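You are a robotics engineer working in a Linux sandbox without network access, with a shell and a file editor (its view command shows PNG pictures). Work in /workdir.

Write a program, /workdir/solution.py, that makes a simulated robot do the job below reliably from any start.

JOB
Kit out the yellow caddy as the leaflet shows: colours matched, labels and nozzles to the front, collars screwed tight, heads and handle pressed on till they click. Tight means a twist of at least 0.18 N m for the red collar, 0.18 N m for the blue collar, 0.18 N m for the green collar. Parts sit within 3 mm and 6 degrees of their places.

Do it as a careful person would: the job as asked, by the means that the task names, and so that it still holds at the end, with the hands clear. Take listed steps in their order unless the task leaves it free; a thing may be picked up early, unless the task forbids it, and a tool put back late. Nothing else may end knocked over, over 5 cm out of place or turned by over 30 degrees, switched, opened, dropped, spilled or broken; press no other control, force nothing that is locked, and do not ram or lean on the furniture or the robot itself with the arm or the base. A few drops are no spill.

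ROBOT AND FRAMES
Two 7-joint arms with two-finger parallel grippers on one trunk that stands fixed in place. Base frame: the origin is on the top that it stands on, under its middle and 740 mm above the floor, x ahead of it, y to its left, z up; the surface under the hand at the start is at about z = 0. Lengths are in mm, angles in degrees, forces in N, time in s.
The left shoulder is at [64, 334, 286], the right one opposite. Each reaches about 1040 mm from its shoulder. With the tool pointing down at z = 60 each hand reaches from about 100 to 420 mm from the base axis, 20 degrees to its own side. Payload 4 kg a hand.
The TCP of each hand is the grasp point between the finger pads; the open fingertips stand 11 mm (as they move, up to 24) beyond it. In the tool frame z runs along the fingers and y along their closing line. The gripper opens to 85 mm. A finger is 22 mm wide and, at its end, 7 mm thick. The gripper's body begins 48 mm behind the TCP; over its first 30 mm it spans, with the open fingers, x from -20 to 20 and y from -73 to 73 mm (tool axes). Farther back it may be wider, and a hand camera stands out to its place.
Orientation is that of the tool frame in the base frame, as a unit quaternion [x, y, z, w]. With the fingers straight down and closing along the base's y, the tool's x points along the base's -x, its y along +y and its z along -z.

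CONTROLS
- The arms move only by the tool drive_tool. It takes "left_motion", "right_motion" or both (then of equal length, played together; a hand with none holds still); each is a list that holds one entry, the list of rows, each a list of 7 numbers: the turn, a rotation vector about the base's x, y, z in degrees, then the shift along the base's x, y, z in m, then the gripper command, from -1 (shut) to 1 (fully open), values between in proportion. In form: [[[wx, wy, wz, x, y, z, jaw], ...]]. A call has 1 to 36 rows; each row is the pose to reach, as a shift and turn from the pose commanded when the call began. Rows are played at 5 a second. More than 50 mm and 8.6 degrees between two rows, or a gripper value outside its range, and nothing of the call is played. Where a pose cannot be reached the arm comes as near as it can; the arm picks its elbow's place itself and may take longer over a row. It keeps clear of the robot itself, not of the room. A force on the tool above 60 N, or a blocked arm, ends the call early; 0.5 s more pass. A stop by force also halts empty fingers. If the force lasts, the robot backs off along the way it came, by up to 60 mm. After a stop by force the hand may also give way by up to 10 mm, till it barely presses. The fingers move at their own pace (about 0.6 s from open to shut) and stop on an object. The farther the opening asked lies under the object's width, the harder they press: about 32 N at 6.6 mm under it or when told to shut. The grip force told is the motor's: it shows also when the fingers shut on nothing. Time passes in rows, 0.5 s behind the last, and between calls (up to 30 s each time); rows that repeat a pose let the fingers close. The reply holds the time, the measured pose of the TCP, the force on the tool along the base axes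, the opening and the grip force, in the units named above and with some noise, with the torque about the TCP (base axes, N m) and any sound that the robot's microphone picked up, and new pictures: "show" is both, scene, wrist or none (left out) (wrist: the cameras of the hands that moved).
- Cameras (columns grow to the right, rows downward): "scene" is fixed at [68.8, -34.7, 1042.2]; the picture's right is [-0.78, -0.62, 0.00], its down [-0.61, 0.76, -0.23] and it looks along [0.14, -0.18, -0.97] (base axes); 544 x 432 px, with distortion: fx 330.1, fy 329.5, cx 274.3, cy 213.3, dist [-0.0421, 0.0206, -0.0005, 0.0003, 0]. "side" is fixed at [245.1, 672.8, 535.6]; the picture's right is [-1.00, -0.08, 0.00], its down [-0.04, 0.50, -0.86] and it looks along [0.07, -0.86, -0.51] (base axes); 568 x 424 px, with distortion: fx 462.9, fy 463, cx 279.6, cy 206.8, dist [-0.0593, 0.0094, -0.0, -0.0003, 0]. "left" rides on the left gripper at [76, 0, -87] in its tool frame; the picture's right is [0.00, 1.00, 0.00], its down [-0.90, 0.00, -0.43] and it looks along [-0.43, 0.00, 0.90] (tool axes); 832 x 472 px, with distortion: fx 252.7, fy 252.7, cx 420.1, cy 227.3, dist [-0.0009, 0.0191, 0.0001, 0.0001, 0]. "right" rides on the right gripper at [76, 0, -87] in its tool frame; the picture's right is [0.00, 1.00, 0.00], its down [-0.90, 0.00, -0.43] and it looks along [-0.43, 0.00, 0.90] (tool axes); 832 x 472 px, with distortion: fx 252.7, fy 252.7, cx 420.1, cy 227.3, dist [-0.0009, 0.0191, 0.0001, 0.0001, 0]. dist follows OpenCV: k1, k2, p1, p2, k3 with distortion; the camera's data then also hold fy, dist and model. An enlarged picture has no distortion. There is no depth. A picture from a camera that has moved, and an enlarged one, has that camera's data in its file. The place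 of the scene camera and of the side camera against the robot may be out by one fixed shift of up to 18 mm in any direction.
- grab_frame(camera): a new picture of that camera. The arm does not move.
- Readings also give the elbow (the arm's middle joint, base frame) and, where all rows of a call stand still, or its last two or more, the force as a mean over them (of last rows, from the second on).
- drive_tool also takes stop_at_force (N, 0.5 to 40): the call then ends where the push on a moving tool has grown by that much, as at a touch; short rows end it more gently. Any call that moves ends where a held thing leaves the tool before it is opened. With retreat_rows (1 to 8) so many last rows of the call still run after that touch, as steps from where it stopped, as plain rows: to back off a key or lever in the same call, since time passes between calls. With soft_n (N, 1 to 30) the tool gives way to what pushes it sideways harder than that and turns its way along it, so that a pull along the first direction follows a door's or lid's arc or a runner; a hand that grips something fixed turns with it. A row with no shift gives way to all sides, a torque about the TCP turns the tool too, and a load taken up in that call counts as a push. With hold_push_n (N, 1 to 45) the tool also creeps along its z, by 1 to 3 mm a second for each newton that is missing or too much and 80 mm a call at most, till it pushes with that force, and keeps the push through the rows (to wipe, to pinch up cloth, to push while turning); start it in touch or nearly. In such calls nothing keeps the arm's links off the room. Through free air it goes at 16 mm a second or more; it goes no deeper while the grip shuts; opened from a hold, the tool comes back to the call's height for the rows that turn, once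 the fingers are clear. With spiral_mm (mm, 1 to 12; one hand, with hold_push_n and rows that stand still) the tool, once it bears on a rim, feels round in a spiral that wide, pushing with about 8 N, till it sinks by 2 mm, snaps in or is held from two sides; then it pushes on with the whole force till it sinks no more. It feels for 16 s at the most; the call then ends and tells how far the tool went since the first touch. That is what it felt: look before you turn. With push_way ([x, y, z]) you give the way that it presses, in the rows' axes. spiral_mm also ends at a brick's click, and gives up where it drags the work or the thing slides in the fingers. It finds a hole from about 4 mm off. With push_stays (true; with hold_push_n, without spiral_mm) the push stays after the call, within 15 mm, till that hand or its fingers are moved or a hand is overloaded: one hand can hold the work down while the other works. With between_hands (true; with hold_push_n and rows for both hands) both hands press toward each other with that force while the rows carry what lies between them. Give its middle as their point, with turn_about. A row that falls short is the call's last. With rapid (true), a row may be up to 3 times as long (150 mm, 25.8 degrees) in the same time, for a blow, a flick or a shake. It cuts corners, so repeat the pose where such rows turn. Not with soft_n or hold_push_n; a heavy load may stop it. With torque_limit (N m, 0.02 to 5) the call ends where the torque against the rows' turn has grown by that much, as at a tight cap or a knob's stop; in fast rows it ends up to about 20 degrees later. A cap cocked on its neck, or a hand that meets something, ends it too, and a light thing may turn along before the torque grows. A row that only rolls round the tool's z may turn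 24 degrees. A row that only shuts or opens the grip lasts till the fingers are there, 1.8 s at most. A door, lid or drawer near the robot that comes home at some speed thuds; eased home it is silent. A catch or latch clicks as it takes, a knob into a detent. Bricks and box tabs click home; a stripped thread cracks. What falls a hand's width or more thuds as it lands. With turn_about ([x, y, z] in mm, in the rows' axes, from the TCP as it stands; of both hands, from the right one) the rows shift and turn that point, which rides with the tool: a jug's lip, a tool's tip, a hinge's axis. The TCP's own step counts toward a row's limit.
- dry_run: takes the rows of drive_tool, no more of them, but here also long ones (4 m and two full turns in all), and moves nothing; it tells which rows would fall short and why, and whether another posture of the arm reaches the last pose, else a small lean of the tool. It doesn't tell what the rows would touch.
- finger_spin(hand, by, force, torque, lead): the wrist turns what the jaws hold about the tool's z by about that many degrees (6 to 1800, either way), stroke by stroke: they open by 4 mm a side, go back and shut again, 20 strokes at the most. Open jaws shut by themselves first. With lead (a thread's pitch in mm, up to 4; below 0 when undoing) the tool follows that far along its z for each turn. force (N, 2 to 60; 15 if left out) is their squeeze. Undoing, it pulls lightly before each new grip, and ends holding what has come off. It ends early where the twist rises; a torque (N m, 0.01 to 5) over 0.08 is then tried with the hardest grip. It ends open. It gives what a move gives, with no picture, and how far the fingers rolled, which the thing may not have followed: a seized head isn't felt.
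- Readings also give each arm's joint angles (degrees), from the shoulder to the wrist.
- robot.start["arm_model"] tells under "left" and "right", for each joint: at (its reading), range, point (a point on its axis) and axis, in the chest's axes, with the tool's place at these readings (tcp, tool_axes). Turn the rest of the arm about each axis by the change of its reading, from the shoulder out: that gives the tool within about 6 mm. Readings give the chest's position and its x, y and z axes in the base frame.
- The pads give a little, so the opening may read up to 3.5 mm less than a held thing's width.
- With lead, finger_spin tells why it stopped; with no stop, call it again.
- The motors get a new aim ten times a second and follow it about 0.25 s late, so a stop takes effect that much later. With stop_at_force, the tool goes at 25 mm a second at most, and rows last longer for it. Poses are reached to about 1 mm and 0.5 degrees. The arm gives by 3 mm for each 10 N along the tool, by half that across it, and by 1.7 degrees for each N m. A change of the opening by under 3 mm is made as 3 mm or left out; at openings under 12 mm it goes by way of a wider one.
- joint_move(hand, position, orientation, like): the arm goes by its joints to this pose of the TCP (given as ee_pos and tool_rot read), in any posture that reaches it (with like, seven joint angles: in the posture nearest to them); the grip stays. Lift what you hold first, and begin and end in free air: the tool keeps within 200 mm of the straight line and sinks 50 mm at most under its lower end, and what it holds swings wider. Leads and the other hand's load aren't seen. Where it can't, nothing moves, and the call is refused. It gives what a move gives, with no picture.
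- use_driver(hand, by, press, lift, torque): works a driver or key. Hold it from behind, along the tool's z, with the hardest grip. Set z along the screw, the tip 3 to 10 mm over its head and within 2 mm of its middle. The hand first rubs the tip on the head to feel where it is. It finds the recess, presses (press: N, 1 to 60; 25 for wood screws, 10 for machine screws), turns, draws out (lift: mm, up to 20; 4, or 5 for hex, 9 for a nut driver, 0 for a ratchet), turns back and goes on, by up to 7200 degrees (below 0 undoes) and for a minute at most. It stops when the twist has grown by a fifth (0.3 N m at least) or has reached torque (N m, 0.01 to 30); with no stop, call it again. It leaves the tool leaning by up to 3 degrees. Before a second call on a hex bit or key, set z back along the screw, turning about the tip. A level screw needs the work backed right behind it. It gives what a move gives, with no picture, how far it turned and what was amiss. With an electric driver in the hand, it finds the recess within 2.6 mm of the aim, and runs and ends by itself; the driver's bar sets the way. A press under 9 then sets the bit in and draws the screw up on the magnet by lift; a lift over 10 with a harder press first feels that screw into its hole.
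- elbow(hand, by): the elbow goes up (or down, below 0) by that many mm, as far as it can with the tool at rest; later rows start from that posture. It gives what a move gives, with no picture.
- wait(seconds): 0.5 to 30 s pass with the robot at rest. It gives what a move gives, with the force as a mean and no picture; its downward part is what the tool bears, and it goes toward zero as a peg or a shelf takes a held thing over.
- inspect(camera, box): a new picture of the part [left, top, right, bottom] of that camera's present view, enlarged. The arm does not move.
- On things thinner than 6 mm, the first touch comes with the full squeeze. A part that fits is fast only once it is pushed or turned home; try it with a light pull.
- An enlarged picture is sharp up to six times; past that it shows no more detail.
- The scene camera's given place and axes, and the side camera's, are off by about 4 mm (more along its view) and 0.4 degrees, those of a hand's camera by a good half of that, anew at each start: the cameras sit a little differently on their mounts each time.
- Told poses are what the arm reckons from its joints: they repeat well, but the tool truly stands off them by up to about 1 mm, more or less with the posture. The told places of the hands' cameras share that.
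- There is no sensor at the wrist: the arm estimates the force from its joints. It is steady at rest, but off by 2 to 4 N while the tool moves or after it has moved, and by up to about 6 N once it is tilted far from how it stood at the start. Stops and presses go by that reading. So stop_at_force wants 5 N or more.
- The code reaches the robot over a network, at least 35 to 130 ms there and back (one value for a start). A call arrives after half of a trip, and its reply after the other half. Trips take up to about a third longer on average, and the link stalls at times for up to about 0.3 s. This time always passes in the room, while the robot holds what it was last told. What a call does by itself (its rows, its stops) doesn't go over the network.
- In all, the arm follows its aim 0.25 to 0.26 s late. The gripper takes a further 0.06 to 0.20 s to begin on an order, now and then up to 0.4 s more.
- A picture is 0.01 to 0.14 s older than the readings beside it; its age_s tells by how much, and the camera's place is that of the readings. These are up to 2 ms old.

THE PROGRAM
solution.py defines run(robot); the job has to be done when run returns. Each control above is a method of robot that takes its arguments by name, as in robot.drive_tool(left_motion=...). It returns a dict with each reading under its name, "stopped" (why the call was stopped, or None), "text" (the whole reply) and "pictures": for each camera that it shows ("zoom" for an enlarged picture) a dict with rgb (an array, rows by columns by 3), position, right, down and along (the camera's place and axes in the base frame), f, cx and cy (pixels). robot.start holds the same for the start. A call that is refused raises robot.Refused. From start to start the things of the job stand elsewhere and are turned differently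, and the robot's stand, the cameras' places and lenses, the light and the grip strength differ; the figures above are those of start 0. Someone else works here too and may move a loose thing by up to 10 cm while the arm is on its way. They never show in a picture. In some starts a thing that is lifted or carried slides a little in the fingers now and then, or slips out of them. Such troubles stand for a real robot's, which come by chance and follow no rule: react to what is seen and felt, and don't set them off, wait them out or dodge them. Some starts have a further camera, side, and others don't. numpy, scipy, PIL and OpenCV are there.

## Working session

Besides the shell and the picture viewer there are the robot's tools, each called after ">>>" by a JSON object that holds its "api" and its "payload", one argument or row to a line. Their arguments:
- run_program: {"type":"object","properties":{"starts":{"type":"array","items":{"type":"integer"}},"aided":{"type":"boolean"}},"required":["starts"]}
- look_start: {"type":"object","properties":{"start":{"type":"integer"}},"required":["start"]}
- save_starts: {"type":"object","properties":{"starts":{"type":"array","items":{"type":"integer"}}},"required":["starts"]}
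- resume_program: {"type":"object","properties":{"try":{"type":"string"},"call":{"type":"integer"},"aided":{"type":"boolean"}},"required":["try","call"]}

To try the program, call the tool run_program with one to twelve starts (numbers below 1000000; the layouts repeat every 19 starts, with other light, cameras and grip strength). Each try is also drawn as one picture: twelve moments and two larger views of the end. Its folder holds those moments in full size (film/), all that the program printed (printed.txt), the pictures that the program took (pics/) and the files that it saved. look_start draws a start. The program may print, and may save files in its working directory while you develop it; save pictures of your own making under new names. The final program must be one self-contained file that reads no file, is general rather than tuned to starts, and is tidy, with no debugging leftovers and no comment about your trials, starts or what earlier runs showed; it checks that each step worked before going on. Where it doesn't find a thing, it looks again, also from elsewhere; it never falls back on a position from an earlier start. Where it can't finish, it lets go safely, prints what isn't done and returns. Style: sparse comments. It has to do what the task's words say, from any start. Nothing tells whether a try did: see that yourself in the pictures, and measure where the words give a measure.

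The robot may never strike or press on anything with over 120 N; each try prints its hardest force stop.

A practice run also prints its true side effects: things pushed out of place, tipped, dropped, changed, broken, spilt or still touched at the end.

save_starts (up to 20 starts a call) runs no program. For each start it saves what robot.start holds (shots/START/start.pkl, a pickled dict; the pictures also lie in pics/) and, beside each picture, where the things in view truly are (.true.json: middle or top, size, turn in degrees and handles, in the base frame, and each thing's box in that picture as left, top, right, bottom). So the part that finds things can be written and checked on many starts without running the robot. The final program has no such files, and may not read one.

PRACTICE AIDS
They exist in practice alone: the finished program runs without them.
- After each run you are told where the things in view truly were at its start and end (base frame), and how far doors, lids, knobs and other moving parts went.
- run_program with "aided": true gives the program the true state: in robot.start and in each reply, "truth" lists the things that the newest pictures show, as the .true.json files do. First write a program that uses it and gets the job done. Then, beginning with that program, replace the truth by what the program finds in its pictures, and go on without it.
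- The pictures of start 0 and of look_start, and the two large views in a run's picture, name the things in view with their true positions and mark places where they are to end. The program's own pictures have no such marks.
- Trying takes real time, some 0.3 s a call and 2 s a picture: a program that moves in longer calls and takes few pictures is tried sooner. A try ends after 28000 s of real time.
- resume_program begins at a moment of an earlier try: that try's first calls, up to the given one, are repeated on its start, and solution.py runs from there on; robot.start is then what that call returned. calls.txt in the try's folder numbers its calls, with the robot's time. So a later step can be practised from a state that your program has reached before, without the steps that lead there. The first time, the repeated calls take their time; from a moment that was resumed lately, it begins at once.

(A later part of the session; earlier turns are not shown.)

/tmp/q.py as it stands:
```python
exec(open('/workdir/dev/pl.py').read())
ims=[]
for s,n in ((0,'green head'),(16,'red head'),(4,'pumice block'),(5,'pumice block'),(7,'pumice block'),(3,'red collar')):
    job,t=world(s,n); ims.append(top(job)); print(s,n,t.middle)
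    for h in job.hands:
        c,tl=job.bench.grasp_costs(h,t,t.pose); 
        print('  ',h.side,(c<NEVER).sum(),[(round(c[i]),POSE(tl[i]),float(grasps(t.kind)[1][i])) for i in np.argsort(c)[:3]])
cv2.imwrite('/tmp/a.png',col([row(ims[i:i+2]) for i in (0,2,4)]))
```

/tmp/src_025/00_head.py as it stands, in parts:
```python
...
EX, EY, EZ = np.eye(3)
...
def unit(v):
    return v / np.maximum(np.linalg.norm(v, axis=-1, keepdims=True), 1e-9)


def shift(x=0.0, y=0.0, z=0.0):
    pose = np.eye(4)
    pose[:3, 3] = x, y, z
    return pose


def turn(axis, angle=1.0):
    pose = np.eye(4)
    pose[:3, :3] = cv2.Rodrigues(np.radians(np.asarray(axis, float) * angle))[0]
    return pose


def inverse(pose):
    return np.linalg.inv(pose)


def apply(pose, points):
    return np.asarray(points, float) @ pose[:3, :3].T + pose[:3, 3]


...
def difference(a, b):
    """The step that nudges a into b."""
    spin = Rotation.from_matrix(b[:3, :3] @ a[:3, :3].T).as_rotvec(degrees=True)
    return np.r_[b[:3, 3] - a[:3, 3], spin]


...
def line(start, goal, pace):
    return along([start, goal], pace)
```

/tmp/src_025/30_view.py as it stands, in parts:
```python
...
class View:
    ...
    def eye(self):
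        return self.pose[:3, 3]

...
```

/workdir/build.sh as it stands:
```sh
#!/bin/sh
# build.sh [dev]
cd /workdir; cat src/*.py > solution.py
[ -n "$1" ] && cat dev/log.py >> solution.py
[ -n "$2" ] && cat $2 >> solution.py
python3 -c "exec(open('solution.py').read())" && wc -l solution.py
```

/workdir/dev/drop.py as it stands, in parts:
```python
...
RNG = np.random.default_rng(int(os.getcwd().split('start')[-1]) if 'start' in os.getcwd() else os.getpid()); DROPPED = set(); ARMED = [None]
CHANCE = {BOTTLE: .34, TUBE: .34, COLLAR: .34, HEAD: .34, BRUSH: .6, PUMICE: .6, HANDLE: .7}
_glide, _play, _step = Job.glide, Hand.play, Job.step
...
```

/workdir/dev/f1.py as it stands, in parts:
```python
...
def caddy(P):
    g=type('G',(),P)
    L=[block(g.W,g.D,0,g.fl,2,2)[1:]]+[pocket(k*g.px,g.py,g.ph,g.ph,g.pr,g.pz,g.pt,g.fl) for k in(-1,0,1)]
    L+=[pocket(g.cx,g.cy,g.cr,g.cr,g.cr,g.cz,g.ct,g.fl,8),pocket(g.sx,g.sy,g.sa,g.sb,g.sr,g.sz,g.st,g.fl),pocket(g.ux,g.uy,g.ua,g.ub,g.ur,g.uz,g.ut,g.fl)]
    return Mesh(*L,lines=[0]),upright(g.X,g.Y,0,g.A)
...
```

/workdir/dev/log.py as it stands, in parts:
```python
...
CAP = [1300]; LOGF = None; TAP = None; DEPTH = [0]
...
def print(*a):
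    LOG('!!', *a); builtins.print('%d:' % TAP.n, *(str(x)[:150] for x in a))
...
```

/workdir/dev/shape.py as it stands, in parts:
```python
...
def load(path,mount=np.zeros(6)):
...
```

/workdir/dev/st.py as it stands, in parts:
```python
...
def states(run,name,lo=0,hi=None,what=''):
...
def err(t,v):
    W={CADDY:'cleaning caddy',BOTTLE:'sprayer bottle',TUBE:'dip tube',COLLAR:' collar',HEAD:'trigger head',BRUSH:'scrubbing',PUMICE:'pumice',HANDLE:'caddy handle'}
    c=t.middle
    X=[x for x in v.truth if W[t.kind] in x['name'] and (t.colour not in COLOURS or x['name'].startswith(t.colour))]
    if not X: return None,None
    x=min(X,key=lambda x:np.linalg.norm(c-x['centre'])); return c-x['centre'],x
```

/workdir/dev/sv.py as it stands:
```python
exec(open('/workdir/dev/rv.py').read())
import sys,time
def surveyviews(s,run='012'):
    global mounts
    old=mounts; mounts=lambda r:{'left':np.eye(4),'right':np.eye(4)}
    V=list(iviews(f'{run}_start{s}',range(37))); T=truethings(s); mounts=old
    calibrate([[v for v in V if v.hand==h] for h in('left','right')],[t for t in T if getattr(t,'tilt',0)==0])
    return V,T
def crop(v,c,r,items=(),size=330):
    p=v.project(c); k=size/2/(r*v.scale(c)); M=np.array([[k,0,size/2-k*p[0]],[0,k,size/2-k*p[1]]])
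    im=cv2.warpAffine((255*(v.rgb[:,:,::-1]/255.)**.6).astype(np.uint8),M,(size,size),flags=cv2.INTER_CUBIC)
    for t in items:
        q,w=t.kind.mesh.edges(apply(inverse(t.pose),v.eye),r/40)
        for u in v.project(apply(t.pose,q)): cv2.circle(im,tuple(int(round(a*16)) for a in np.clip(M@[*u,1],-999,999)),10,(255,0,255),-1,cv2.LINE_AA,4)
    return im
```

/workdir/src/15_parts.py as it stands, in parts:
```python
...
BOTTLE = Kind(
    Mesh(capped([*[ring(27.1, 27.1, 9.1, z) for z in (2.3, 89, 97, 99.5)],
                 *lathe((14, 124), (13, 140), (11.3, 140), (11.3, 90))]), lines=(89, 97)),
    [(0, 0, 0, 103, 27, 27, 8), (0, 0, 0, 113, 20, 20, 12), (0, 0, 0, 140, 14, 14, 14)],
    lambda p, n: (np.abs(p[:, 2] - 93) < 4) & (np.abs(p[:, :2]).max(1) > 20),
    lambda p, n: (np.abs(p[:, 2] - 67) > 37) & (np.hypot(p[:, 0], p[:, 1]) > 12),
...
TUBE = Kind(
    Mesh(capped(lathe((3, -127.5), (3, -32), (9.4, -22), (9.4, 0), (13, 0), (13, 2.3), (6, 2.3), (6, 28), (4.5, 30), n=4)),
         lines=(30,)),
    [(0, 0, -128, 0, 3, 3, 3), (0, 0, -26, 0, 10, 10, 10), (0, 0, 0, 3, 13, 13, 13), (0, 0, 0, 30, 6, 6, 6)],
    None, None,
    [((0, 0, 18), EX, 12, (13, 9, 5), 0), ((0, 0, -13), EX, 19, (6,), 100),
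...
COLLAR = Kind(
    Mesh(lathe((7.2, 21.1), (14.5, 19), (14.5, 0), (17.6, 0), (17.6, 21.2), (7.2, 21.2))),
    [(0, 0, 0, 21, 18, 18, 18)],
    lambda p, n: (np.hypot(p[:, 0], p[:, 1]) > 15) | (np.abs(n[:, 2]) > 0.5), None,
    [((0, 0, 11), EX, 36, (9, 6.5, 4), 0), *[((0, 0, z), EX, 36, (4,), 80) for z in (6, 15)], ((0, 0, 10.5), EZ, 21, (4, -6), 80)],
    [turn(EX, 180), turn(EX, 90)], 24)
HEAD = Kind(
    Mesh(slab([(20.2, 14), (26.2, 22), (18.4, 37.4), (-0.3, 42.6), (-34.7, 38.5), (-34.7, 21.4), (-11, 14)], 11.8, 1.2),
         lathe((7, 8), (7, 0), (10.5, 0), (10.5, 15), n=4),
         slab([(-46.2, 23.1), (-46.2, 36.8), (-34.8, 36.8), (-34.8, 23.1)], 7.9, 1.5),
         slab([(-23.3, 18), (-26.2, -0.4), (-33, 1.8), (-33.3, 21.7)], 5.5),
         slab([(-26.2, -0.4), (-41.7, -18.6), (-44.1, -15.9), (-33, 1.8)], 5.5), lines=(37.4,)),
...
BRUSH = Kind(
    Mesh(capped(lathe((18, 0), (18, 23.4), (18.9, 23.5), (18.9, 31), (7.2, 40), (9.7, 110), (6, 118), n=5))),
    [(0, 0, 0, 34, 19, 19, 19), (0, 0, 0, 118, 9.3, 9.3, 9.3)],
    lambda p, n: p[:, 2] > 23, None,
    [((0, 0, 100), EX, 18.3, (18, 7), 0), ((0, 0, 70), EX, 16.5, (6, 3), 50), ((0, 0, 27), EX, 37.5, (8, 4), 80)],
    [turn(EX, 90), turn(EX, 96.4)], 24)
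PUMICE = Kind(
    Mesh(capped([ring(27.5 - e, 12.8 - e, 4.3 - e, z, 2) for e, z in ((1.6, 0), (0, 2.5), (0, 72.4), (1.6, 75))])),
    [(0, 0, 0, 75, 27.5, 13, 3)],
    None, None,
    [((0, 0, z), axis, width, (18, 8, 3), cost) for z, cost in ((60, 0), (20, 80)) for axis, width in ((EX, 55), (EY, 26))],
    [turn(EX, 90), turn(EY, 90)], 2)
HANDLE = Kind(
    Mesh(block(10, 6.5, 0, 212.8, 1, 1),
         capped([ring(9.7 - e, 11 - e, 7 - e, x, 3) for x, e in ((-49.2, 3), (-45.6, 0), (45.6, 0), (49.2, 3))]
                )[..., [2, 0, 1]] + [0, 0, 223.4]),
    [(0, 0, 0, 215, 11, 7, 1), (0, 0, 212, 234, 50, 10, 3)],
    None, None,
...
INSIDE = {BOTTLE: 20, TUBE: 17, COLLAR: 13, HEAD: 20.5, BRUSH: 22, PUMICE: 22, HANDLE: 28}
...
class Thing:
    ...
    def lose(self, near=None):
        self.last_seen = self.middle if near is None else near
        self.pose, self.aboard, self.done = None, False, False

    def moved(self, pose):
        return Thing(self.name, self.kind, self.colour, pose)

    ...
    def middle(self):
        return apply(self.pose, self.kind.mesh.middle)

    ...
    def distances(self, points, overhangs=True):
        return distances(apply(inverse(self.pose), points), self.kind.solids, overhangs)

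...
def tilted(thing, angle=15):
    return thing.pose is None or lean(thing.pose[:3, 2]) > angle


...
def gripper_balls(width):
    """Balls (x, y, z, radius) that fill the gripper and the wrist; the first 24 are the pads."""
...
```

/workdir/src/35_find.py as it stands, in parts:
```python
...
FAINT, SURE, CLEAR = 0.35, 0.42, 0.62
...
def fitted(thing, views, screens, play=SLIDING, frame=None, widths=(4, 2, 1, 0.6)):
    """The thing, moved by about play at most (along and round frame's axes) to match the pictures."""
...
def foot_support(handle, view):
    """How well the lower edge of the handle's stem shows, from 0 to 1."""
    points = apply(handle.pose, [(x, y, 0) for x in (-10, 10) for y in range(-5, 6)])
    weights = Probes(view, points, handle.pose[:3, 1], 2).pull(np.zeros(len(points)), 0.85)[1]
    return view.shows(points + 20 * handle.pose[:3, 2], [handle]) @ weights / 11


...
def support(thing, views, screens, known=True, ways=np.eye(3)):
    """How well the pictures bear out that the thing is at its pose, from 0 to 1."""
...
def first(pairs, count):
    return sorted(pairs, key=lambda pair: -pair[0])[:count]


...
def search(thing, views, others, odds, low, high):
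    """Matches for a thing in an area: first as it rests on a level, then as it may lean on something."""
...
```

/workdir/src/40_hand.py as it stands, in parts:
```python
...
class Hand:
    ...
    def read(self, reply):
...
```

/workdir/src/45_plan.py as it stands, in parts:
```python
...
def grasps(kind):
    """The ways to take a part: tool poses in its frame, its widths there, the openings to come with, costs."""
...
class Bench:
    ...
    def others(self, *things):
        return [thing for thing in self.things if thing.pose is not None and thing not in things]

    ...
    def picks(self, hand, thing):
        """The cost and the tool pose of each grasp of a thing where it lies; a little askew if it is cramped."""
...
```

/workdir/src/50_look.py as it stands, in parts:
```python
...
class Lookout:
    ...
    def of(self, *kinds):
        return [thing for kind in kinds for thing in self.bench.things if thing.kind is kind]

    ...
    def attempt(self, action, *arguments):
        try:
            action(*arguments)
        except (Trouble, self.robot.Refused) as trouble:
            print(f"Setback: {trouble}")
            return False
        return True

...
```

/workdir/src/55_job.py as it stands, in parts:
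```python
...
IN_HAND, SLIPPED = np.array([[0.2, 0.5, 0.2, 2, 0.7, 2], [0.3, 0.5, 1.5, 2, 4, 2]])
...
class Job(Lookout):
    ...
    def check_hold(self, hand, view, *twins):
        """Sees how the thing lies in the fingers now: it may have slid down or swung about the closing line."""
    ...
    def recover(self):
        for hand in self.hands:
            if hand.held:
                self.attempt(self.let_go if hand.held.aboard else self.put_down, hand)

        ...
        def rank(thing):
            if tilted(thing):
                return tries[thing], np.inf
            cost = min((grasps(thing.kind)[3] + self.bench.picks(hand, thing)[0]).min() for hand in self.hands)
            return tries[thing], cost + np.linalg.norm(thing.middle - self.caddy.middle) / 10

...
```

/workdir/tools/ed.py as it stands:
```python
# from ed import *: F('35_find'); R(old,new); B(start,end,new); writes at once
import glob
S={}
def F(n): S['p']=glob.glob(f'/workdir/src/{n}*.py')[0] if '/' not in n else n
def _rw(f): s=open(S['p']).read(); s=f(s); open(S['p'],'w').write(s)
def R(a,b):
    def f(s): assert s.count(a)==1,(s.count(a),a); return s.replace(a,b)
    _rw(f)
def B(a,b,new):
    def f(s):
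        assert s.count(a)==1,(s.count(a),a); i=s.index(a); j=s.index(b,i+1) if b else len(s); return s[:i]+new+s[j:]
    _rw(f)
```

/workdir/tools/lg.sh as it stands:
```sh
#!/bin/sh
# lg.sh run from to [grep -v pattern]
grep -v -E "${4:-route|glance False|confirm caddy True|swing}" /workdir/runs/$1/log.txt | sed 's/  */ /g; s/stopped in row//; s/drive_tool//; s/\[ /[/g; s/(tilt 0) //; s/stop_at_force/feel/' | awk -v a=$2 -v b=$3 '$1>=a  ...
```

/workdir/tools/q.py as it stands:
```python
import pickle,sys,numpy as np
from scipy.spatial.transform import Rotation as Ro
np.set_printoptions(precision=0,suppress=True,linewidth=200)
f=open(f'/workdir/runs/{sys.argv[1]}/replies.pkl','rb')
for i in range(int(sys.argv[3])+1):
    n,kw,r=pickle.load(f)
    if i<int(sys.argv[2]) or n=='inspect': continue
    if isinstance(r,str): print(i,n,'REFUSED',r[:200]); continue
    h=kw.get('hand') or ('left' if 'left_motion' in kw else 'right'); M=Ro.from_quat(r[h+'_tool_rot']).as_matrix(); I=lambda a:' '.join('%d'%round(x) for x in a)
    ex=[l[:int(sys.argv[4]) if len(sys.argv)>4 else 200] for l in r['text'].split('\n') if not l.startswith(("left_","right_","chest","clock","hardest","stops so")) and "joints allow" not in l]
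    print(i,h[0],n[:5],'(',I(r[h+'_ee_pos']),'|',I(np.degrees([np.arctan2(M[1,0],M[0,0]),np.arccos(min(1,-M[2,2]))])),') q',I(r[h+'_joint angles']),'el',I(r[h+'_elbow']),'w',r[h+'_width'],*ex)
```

```bash
cd /workdir; grep route runs/027_start72/log.txt | awk '$1>=107 && $1<=162' | cut -c1-120; python3 tools/q.py 027_start72 108 116;  python3 tools/q.py 027_start72 156 161; tools/lg.sh 027_start69 752 1060 | grep -v "elbow\|spot" | cut -c1-170 | head -70
```

```text
 109   171   route left (259 -55 173|-1 0) cost 10 z [267.8 292.7] q3 18
 115   182  route left (425 161 161|60 0) cost 5 z [328.6 260.7] q3 -6
 124   196  route left (482 267 320|60 0) cost 3 z [164.1 320. ] q3 6
 130   200  route left (445 -26 320|10 0) cost 5 z [319.3 320. ] q3 11
 135   205  route left (546 20 320|45 0) cost 3 z [320.3 320. ] q3 -6
 137   210  route left (408 282 320|95 0) cost 11 z [320.4 320. ] q3 3
 141   215  route left (357 51 320|-120 0) cost 20 z [320.2 320. ] q3 17
 148   225    route left (419 158 280|-120 0) cost 1 z [320.2 280. ] q3 -26
 150   227    route left (419 158 167|-120 0) cost 0 z [280.  186.6] q3 -22
 156   238   route left (252 -47 173|179 0) cost 6 z [268.2 292.6] q3 -19
 161   247  route left (415 158 161|-120 0) cost 5 z [325.8 260.6] q3 -20
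108 l drive ( 425 309 127 | 102 0 ) q 16 22 17 118 -10 41 -94 el 218 289 674 w 54.1
109 l drive ( 425 309 148 | 102 0 ) q 17 20 18 116 -9 45 -96 el 202 292 680 w 54.1
110 l drive ( 425 309 220 | 102 0 ) q 19 13 20 109 -5 58 -99 el 155 303 695 w 54.1
111 l drive ( 427 281 270 | 94 0 ) q 22 11 17 102 -3 68 -98 el 137 305 699 w 54.1
112 l drive ( 420 197 275 | 72 0 ) q 28 12 10 99 -2 69 -90 el 143 292 697 w 54.1
113 l drive ( 259 -56 292 | -1 0 ) q 53 19 -13 87 4 75 -66 el 146 225 684 w 54.1
114 l drive ( 262 -57 191 | -1 1 ) q 54 24 -12 99 6 57 -68 el 167 195 670 w 54.1
115 l drive ( 328 11 269 | 21 1 ) q 45 18 -6 92 2 71 -72 el 155 243 686 w 54.1
116 l drive ( 398 120 279 | 49 0 ) q 34 14 3 96 -1 71 -80 el 149 277 694 w 54.1
156 l drive ( 420 158 148 | -120 0 ) q 12 25 -19 109 11 48 84 el 234 300 668 w 54.1
157 l drive ( 345 67 279 | -147 0 ) q 18 15 -31 96 8 70 96 el 164 302 693 w 54.1
158 l drive ( 252 -47 206 | 179 0 ) q 36 27 -39 98 19 62 101 el 214 227 664 w 54.1
159 l elbow ( 252 -47 206 | 179 0 ) q 46 24 -23 99 10 60 109 el 179 215 673 w 54.1 left hand out of reach, approached as far as the arm can: row 1
160 l drive ( 254 -50 191 | 179 1 ) q 46 24 -23 101 11 56 108 el 183 212 671 w 54.1
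161 l drive ( 305 24 266 | -161 1 ) q 36 16 -20 96 5 70 104 el 156 267 691 w 54.1
763 check_hold pumice block at [341.1 397.8 102.5] yaw -150 lean 2.2 ERR [0.1 -0.2 20.5] -0.2 (tilt 4) sup 0.74 [2.5 0.1 -3.9 0. -2.3 0.1]
767 check_hold pumice block at [339.8 400. 97.7] yaw -150 lean 1.1 ERR [-0.2 1. 18.7] -0.2 (tilt 2) sup 0.73 [-0.2 0. 0.7 -0. 0.9 -0. ]
770 .  {'feel': 7} left [340.6, 398.9, 90.1] F [-0.1, 0.2, 0.5] w 54.7 [' 7 (left hand): FORCE']
777 check_hold pumice block at [339.8 400.6 108.5] yaw -150 lean 0.4 ERR [-0.2 -0.4 19.5] 0.3 (tilt 3) sup 0.74 [0.1 -0. -0.2 -0.1 -0. -0.1]
780 .  {'feel': 7} left [340.1, 400.0, 90.4] F [-0.9, -1.1, 0.8] w 54.7 [' 6 (left hand): FORCE']
784 .  {'feel': 7} left [338.9, 402.1, 90.2] F [-0.7, 0.5, 0.9] w 54.7 [' 6 (left hand): FORCE']
788 .  {'feel': 7} left [341.0, 397.0, 90.1] F [-0.2, -0.8, 0.5] w 54.7 [' 6 (left hand): FORCE']
792 .  {'feel': 7} left [338.6, 397.8, 89.9] F [0.6, -0.3, 0.0] w 54.7 [' 6 (left hand): FORCE']
796 .  {'feel': 7} left [341.4, 400.0, 90.0] F [0.7, -0.6, 1.1] w 54.7 [' 7 (left hand): FORCE']
799 !! Setback: the pumice block does not go in
803 check_hold pumice block at [340.2 400.6 98.8] yaw -150 lean 0.7 ERR [0.2 0.6 19.8] -0.3 (tilt 2) sup 0.74 [-0.1 -0. -0.4 -0. -0.6 0.2]
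806 .  {'feel': 7} left [339.2, 399.7, 89.6] F [-0.3, -0.6, 1.4] w 54.7 [' 6 (left hand): FORCE']
813 check_hold pumice block at [340.1 399.9 108.3] yaw -149 lean 0.6 ERR [0.1 0.9 19.3] -0.4 (tilt 2) sup 0.73 [-0.1 -0. 0.6 -0. 0.9 -0.2]
816 .  {'feel': 7} left [339.9, 399.3, 89.9] F [-0.6, 0.0, 0.4] w 54.7 [' 7 (left hand): FORCE']
820 .  {'feel': 7} left [338.9, 401.1, 89.8] F [-0.5, -0.1, -0.1] w 54.7 [' 7 (left hand): FORCE']
823 .  {'feel': 7} left [340.9, 397.1, 89.7] F [-0.4, -0.2, 0.0] w 54.7 [' 7 (left hand): FORCE']
826 .  {'feel': 7} left [338.7, 398.1, 89.6] F [-1.3, 0.1, 0.3] w 54.7 [' 7 (left hand): FORCE']
830 .  {'feel': 7} left [341.6, 400.1, 89.6] F [-1.1, -1.4, 0.6] w 54.7 [' 7 (left hand): FORCE']
833 !! Setback: the pumice block does not go in
840 check_hold pumice block at [337.4 403.2 83.4] yaw -97 lean 21.4 ERR [-2.6 1.2 3.4] -3.9 (tilt 8) sup 0.74 [5.4 0.7 15.2 4.1 -15.3 2.6]
845 check_hold pumice block at [342.2 399.9 113.3] yaw -91 lean 10.1 ERR [-3.8 -0.1 17.3] -0.1 (tilt 8) sup 0.74 [-9.8 -0.8 -12.7 -3.5 15.2 -1.9]
850 check_hold pumice block at [337.9 403.7 83.4] yaw -96 lean 21.0 ERR [-3.1 1.7 3.4] -4.3 (tilt 8) sup 0.74 [6. 0.2 15. 3.5 -15.1 2.2]
855 check_hold pumice block at [341.7 399.9 113. ] yaw -91 lean 10.0 ERR [-4.3 0.9 18. ] -0.9 (tilt 8) sup 0.74 [-9.7 -0.8 -12.9 -3.5 15.1 -2.2]
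855 !! Setback: the pumice block could not be lined up
863 check_hold pumice block at [343.7 402.1 84.4] yaw 173 lean 21.3 ERR [1.7 3.1 4.4] -3.7 (tilt 8) sup 0.73 [6.1 0.4 14.9 3.9 -15.1 2.3]
870 check_hold pumice block at [340.3 398.6 113.3] yaw 179 lean 10.4 ERR [0.3 4.6 17.3] -0.6 (tilt 8) sup 0.73 [-9.8 -1. -12.7 -3.8 15.2 -2.3]
876 check_hold pumice block at [342.6 401.4 83.9] yaw 173 lean 21.2 ERR [1.6 3.4 3.9] -3.7 (tilt 8) sup 0.72 [6.1 0.4 14.8 3.7 -15.1 2.2]
883 check_hold pumice block at [339.8 398.8 113.5] yaw 179 lean 9.9 ERR [0.8 4.8 17.5] -0.6 (tilt 8) sup 0.73 [-9.7 -1. -12.9 -3.8 15. -2.4]
883 !! Setback: the pumice block could not be lined up
895 check_hold pumice block at [139. 79.1 92.3] yaw 87 lean 2.6 ERR [0. 0.1 9.3] -0.3 (tilt 4) sup 0.67 [2.3 -0.5 8.5 -0.8 -0.7 -0. ]
899 check_hold pumice block at [138. 80.6 120.4] yaw 87 lean 3.4 ERR [0. 1.6 19.4] -0.3 (tilt 4) sup 0.69 [-1.6 0.5 -9.9 0.7 0.1 -0.3]
903 check_hold pumice block at [139.6 78.6 99.9] yaw 86 lean 2.2 ERR [0.6 0.6 17.9] -0.7 (tilt 4) sup 0.68 [-0.3 -0.1 1.6 -0.2 1. 0.5]
906 .  {'feel': 7} left [137.0, 80.6, 90.4] F [-0.2, 0.4, 0.2] w 54.7 [' 7 (left hand): FORCE']
912 check_hold pumice block at [138.3 79.7 120.9] yaw 87 lean 2.4 ERR [0.3 0.7 17.9] -1.2 (tilt 4) sup 0.70 [-0.2 0. -0.2 -0. 0.3 0. ]
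915 .  {'feel': 7} left [136.9, 80.5, 90.1] F [-0.6, 0.1, -0.5] w 54.7 [' 9 (left hand): FORCE']
1011 transfer pumice block right (140 78 62|177 8) w 55/71 c 0
1040 confirm pumice block True at [140.6 77.5 37.5] yaw 88 lean 0.0 ERR [0.6 0.5 -0.5] 0.8 sup 0.73
1042 .  {'feel': 12} right [140.5, 77.5, 61.6] F [-1.7, -0.1, 2.6] w 71.3 []
1043 take pumice block w 55.2 q [68.8 37.1 -22.4 111.5 34.8 38.7 62.6]
1052 check_hold pumice block at [339.9 69.6 110.5] yaw 93 lean 0.0 ERR [-0.1 0.6 -0.5] 0.1 sup 0.77 [0.1 0.1 0.3 -0.1 -0.2 0.6]
1056 .  {'feel': 7} right [339.9, 69.5, 74.2] F [-1.0, 0.4, 2.6] w 54.7 [' 10 (right hand): FORCE']
```

```bash
cd /workdir; cat tools/q.py; python3 - <<'E'
import pickle,numpy as np
f=open('/workdir/runs/027_start72/replies.pkl','rb'); k=0
for i in range(162):
    if not f.peek(1): k+=1; f=open(f'/workdir/runs/027_start72/replies{k}.pkl','rb')
    n,kw,r=pickle.load(f)
    if i in(114,160): print(i,np.array(kw['left_motion'][0])[:,3:6].round(3).tolist()); print('\n'.join(l for l in r['text'].split('\n') if not l.startswith(('right','chest'))))
E
grep -h check_hold runs/01[4-9]*/log.txt runs/02*/log.txt | python3 -c "
import sys,re,collections
D=collections.defaultdict(list)
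for l in sys.stdin:
    m=re.findall(r'\[([^\]]*)\]',l)
    if len(m)==3:
        e=[float(x) for x in m[1].split()]; c=[float(x) for x in m[2].split()]
        if c[2]+e[2]>4: D[re.search('bottle|tube|collar|head|brush|pumice|handle',l)[0]].append('%.0f(%.0f)'%(c[2]+e[2],e[2]))
for k in D: print(k,*D[k][:40])
"
```

```text
import pickle,sys,numpy as np
from scipy.spatial.transform import Rotation as Ro
np.set_printoptions(precision=0,suppress=True,linewidth=200)
f=open(f'/workdir/runs/{sys.argv[1]}/replies.pkl','rb')
for i in range(int(sys.argv[3])+1):
    n,kw,r=pickle.load(f)
    if i<int(sys.argv[2]) or n=='inspect': continue
    if isinstance(r,str): print(i,n,'REFUSED',r[:200]); continue
    h=kw.get('hand') or ('left' if 'left_motion' in kw else 'right'); M=Ro.from_quat(r[h+'_tool_rot']).as_matrix(); I=lambda a:' '.join('%d'%round(x) for x in a)
    ex=[l[:int(sys.argv[4]) if len(sys.argv)>4 else 200] for l in r['text'].split('\n') if not l.startswith(("left_","right_","chest","clock","hardest","stops so")) and "joints allow" not in l]
    print(i,h[0],n[:5],'(',I(r[h+'_ee_pos']),'|',I(np.degrees([np.arctan2(M[1,0],M[0,0]),np.arccos(min(1,-M[2,2]))])),') q',I(r[h+'_joint angles']),'el',I(r[h+'_elbow']),'w',r[h+'_width'],*ex)
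114 [[0.0, -0.0, -0.017], [0.0, -0.0, -0.034], [0.0, -0.0, -0.051], [0.0, -0.0, -0.069], [0.0, -0.0, -0.086], [0.0, -0.0, -0.103], [0.0, -0.0, -0.12]]
clock: 179.3
left_ee_pos: [261.7, -56.7, 191.0]
left_tool_rot: [1.0, -0.009, 0.005, 0.005]
left_force: [-1.1, 8.6, 34.6]
left_torque: [-0.1, 0.1, -0.15]
left_width: 54.1
left_gripper_force: 39.3
left_joint angles: [53.5, 24.4, -12.5, 99.0, 6.5, 56.6, -67.5]
left_elbow: [167.1, 195.0, 669.8]
left joints allow a turn about the tool's z of: [300.0, -160.0]
160 [[0.0, -0.0, -0.017], [0.0, -0.0, -0.034]]
clock: 245.1
left_ee_pos: [253.8, -49.9, 190.7]
left_tool_rot: [0.012, 1.0, -0.011, 0.005]
left_force: [-1.0, 5.6, 35.4]
left_torque: [-0.25, -0.05, -0.09]
left_width: 54.1
left_gripper_force: 39.6
left_joint angles: [45.9, 24.2, -23.4, 101.1, 11.4, 55.7, 107.7]
left_elbow: [183.2, 211.9, 670.8]
left joints allow a turn about the tool's z of: [120.0, -340.0]
tube 7(9) 11(13) 14(15) 13(1) 7(11) 11(14) 14(15) 15(16) 16(1) 4(4) 10(1) 9(0)
head 14(14) 9(-0) 5(6) 16(2) 7(2)
bottle 8(1) 7(2) 5(1) 11(1) 8(2) 5(1) 8(2) 5(2) 6(1) 5(4)
handle 4(4) 5(2)
collar 202(202)
pumice 8(1) 27(19) 20(8) 8(5) 5(7) 8(15) 17(20) 19(19) 19(20) 19(20) 20(19) 19(3) 5(17) 18(3) 5(18) 19(4) 5(17) 19(4) 5(18) 18(9) 9(19) 20(18) 18(18)
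```

```bash
cd /workdir; export OMP_NUM_THREADS=1 OPENBLAS_NUM_THREADS=1; cat > dev/holdtest.py <<'E'
exec(open('/workdir/dev/st.py').read())
for run in sys.argv[1:]:
    out=[]; N=0
    for job,a,n in states(run,'check_hold',1,9999):
        h=a[0]; job.check_hold(*a); e,x=err(h.held,a[1]); N+=1
        if e is not None and (np.hypot(*e[:2])>2 or abs(e[2])>4): out.append('%d %s %.1f/%.0f'%(n,h.held.name.split()[-1],np.hypot(*e[:2]),e[2]))
    print(run,N,', '.join(out))
E
time (ls runs | grep "^02[567]" | xargs -P2 -n3 python3 dev/holdtest.py | sort)
PYTHONPATH=tools python3 - <<'E'
from ed import *
F('55')
B("    def check_hold","    def line_up",'''    def check_hold(self, hand, view, twin):
        """Sees how the thing lies in the fingers now: it may have slid down or swung about the closing line."""
        view = copy.copy(view)
        view.twins = [twin]
        thing, pads, taken = hand.held, view.tool @ shift(z=10), view.tool @ self.first_hold
        ups = unit(np.array([EZ, taken[:3, :3] @ self.origin[2, :3]]) @ pads[:3, :3] * [1, 0, 1])
        slack, tilts = 0, (0, -4, 4, -9, 9, -16, 16, -26, 26)
        if thing.kind is HANDLE:
            # Its foot is so far off that a small error at the bar must not be taken for a tilt.
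            slack, tilts = [1, 0, 1, 0, 0, 0], range(-20, 21, 2)

        def tried(guess, play):
            match = fitted(guess, [view], [], np.maximum(play, slack), pads, (2, 1.2, 0.7, 0.4))
            change = difference(np.eye(4), inverse(pads) @ match.pose @ inverse(taken) @ pads)
            rise = (ups @ change[:3]).min()
            odds = 1 if play is IN_HAND else 0.87 - (change[4] / 60) ** 2 - max(rise / 15, 0, (-rise - 17) / 300)
            if thing.kind is HANDLE:
                odds *= 0.55 * (1 + foot_support(match, view))
            return odds * support(match, [view], [], ways=pads[:3, ::2].T), match

        slides = [-length * up for up in ups[:1 + (ups[0] @ ups[1] < 0.9)] for length in (0, 4, 8, 12, 17, 22, 28)]
        slips = [thing.moved(pads @ shift(*slide) @ turn(EY, tilt) @ inverse(pads) @ taken) for slide in slides for tilt in tilts]
        fingers = apply(view.tool, gripper_balls(view.width)[:24, :3])
        matches = [tried(guess, SLIPPED) for guess in slips if guess.distances(fingers).min() < 5.5]
        score, match = first([tried(thing.moved(taken), IN_HAND), *matches], 1)[0]
        if score > 0.8 * SURE:
            hand.hold, thing.pose = inverse(view.tool) @ match.pose, match.pose

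''')
R("inside = INSIDE[thing.kind] if place is None else 15","inside = INSIDE[thing.kind] if place is None else 15 if mouth and thing.kind is HEAD else 30")
B("        def rank(thing):","        return all(thing.done",'''        def rank(thing):
            # What is lost, or has fallen onto the caddy, may be in the others' way.
            if thing.pose is None or not thing.aboard and self.caddy.distances(thing.hull * [1, 1, 0]).min() < 1:
                return tries[thing] - 4, 0
            if tilted(thing):
                return tries[thing], np.inf
            cost = min((grasps(thing.kind)[3] + self.bench.picks(hand, thing)[0]).min() for hand in self.hands)
            return tries[thing], cost + np.linalg.norm(thing.middle - self.caddy.middle) / 10

        while pending := [thing for thing in things if not thing.done and tries[thing] < 10]:
            thing = min(pending, key=rank)
            if thing.pose is None:
                tries[thing] += 0 if self.attempt(self.find, thing) else 4
                continue
            tries[thing] += 1
            if not self.attempt(self.install, thing):
                self.recover()
                if thing.pose is not None and not thing.aboard and tries[thing] % 2:
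                    thing.lose()
''')
F('15')
R("TUBE: 17, COLLAR: 13","TUBE: 26, COLLAR: 13")
E
time (ls runs | grep "^02[567]" | xargs -P2 -n3 python3 dev/holdtest.py | sort)
```

```text
025_start61 18 446 head 2.7/2, 456 head 2.6/2
025_start62 18 
025_start63 16 
025_start64 15 287 collar 2.2/-2, 313 collar 3.2/-3
025_start65 15 
025_start66 15 
026_start62 18 
026_start67 17 
026_start68 15 597 block 2.0/-1
026_start69 2 
026_start70 19 708 handle 0.9/-6
026_start71 16 
027_start69 39 727 block 0.7/19, 732 block 0.3/8, 737 block 0.7/5, 742 block 4.8/7, 751 block 5.5/15, 763 block 0.0/20, 767 block 1.0/19, 777 block 0.4/20, 803 block 0.6/20, 813 block 0.9/19, 840 block 2.8/3, 845 block 3.7/17, 850 block 3.5/3, 855 block 4.1/17, 863 block 3.6/4, 870 block 4.6/17, 876 block 3.7/4, 883 block 4.8/17, 895 block 0.3/15, 899 block 1.6/19, 903 block 0.8/18, 912 block 0.8/18
027_start72 22 872 collar 2.8/1, 1187 handle 2.3/1
027_start73 18 744 handle 1.2/-9
027_start77 17 141 bottle 0.8/5
027_start78 15 
027_start81 15 
025_start61 18 446 head 2.7/2, 456 head 2.6/2
025_start62 18 
025_start63 16 
025_start64 15 287 collar 2.2/-2, 313 collar 3.2/-3
025_start65 15 
025_start66 15 
026_start62 18 
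026_start67 17 
026_start68 15 597 block 2.0/-1
026_start69 2 
026_start70 19 708 handle 0.9/-6
026_start71 16 
027_start69 39 751 block 10.3/-6, 845 block 7.0/-3, 855 block 7.7/-3, 870 block 2.8/-5, 883 block 3.0/-5
027_start72 22 872 collar 2.8/1, 1187 handle 2.3/1
027_start73 18 744 handle 1.2/-9
027_start77 17 141 bottle 0.8/5
027_start78 15 
027_start81 15 
real	1m31.452s
user	2m42.592s
sys	0m2.646s

real	1m57.523s
user	3m28.640s
sys	0m2.294s
```

```bash
cd /workdir; export OMP_NUM_THREADS=1 OPENBLAS_NUM_THREADS=1; cat > dev/moved.py <<'E'


# ---- pretend that things were moved: shift the belief
import os
SEED = int(os.getcwd().split('start')[-1]) if 'start' in os.getcwd() else 0
RNG = np.random.default_rng(SEED); SHIFTED = set(); CAP[0] = 2200
CHANCE = {BOTTLE: .4, TUBE: 0, COLLAR: .3, HEAD: 0, BRUSH: .6, PUMICE: .6, HANDLE: 0}
WHEN = {'caddy': RNG.integers(0, 15), 'tray': RNG.integers(3, 15) if SEED % 2 else -1}
_install = Job.install
def jolt(s, group, most):
    for k in range(300):
        c = group[0].middle * [1, 1, 0]; d = RNG.uniform(25, most) * turn(EZ, RNG.uniform(0, 360))[:3, 0]
        m = shift(*c + d) @ turn(EZ, RNG.uniform(-12, 12)) @ shift(*-c)
        new = [t.moved(m @ t.pose) for t in group]
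        if all(o.distances(t.hull).min() > (-1 if group[0].kind is COLLAR else 8) for t in new for o in s.bench.others(*group)) and distances(new[0].hull, s.bench.trunk).min() > 20 and new[0].middle[0] < 480:
            for t, n in zip(group, new): t.pose = n.pose
            return print('JOLT', group[0].name, d.round())
def install(s, t):
    if t not in SHIFTED:
        if len(SHIFTED) == WHEN['caddy']: jolt(s, [s.caddy] + [p for p in s.parts if p.aboard], 100)
        if len(SHIFTED) == WHEN['tray']: jolt(s, [s.rack] + [p for p in s.of(TUBE, COLLAR, HEAD, HANDLE) if not p.aboard and p.pose is not None], 100)
        SHIFTED.add(t)
        if RNG.random() < CHANCE[t.kind]: jolt(s, [t], 100)
    return _install(s, t)
Job.install = install
E
sed -i 's/^CHANCE = {BOTTLE: .34/CAP[0] = 3200\nCHANCE = {BOTTLE: .34/' dev/drop.py; ./build.sh dev dev/moved.py; echo 4 | xargs -P2 -n1 python3 dev/fake.py full | cut -c1-200
```

```text
2007 solution.py
4 24s n464 el7 sag73 wall90 q3 45 [] [] l0 l0 l8 r0 r0 r0 l0 l0 l0 r4 l4 l4 l0 r22 r0
```

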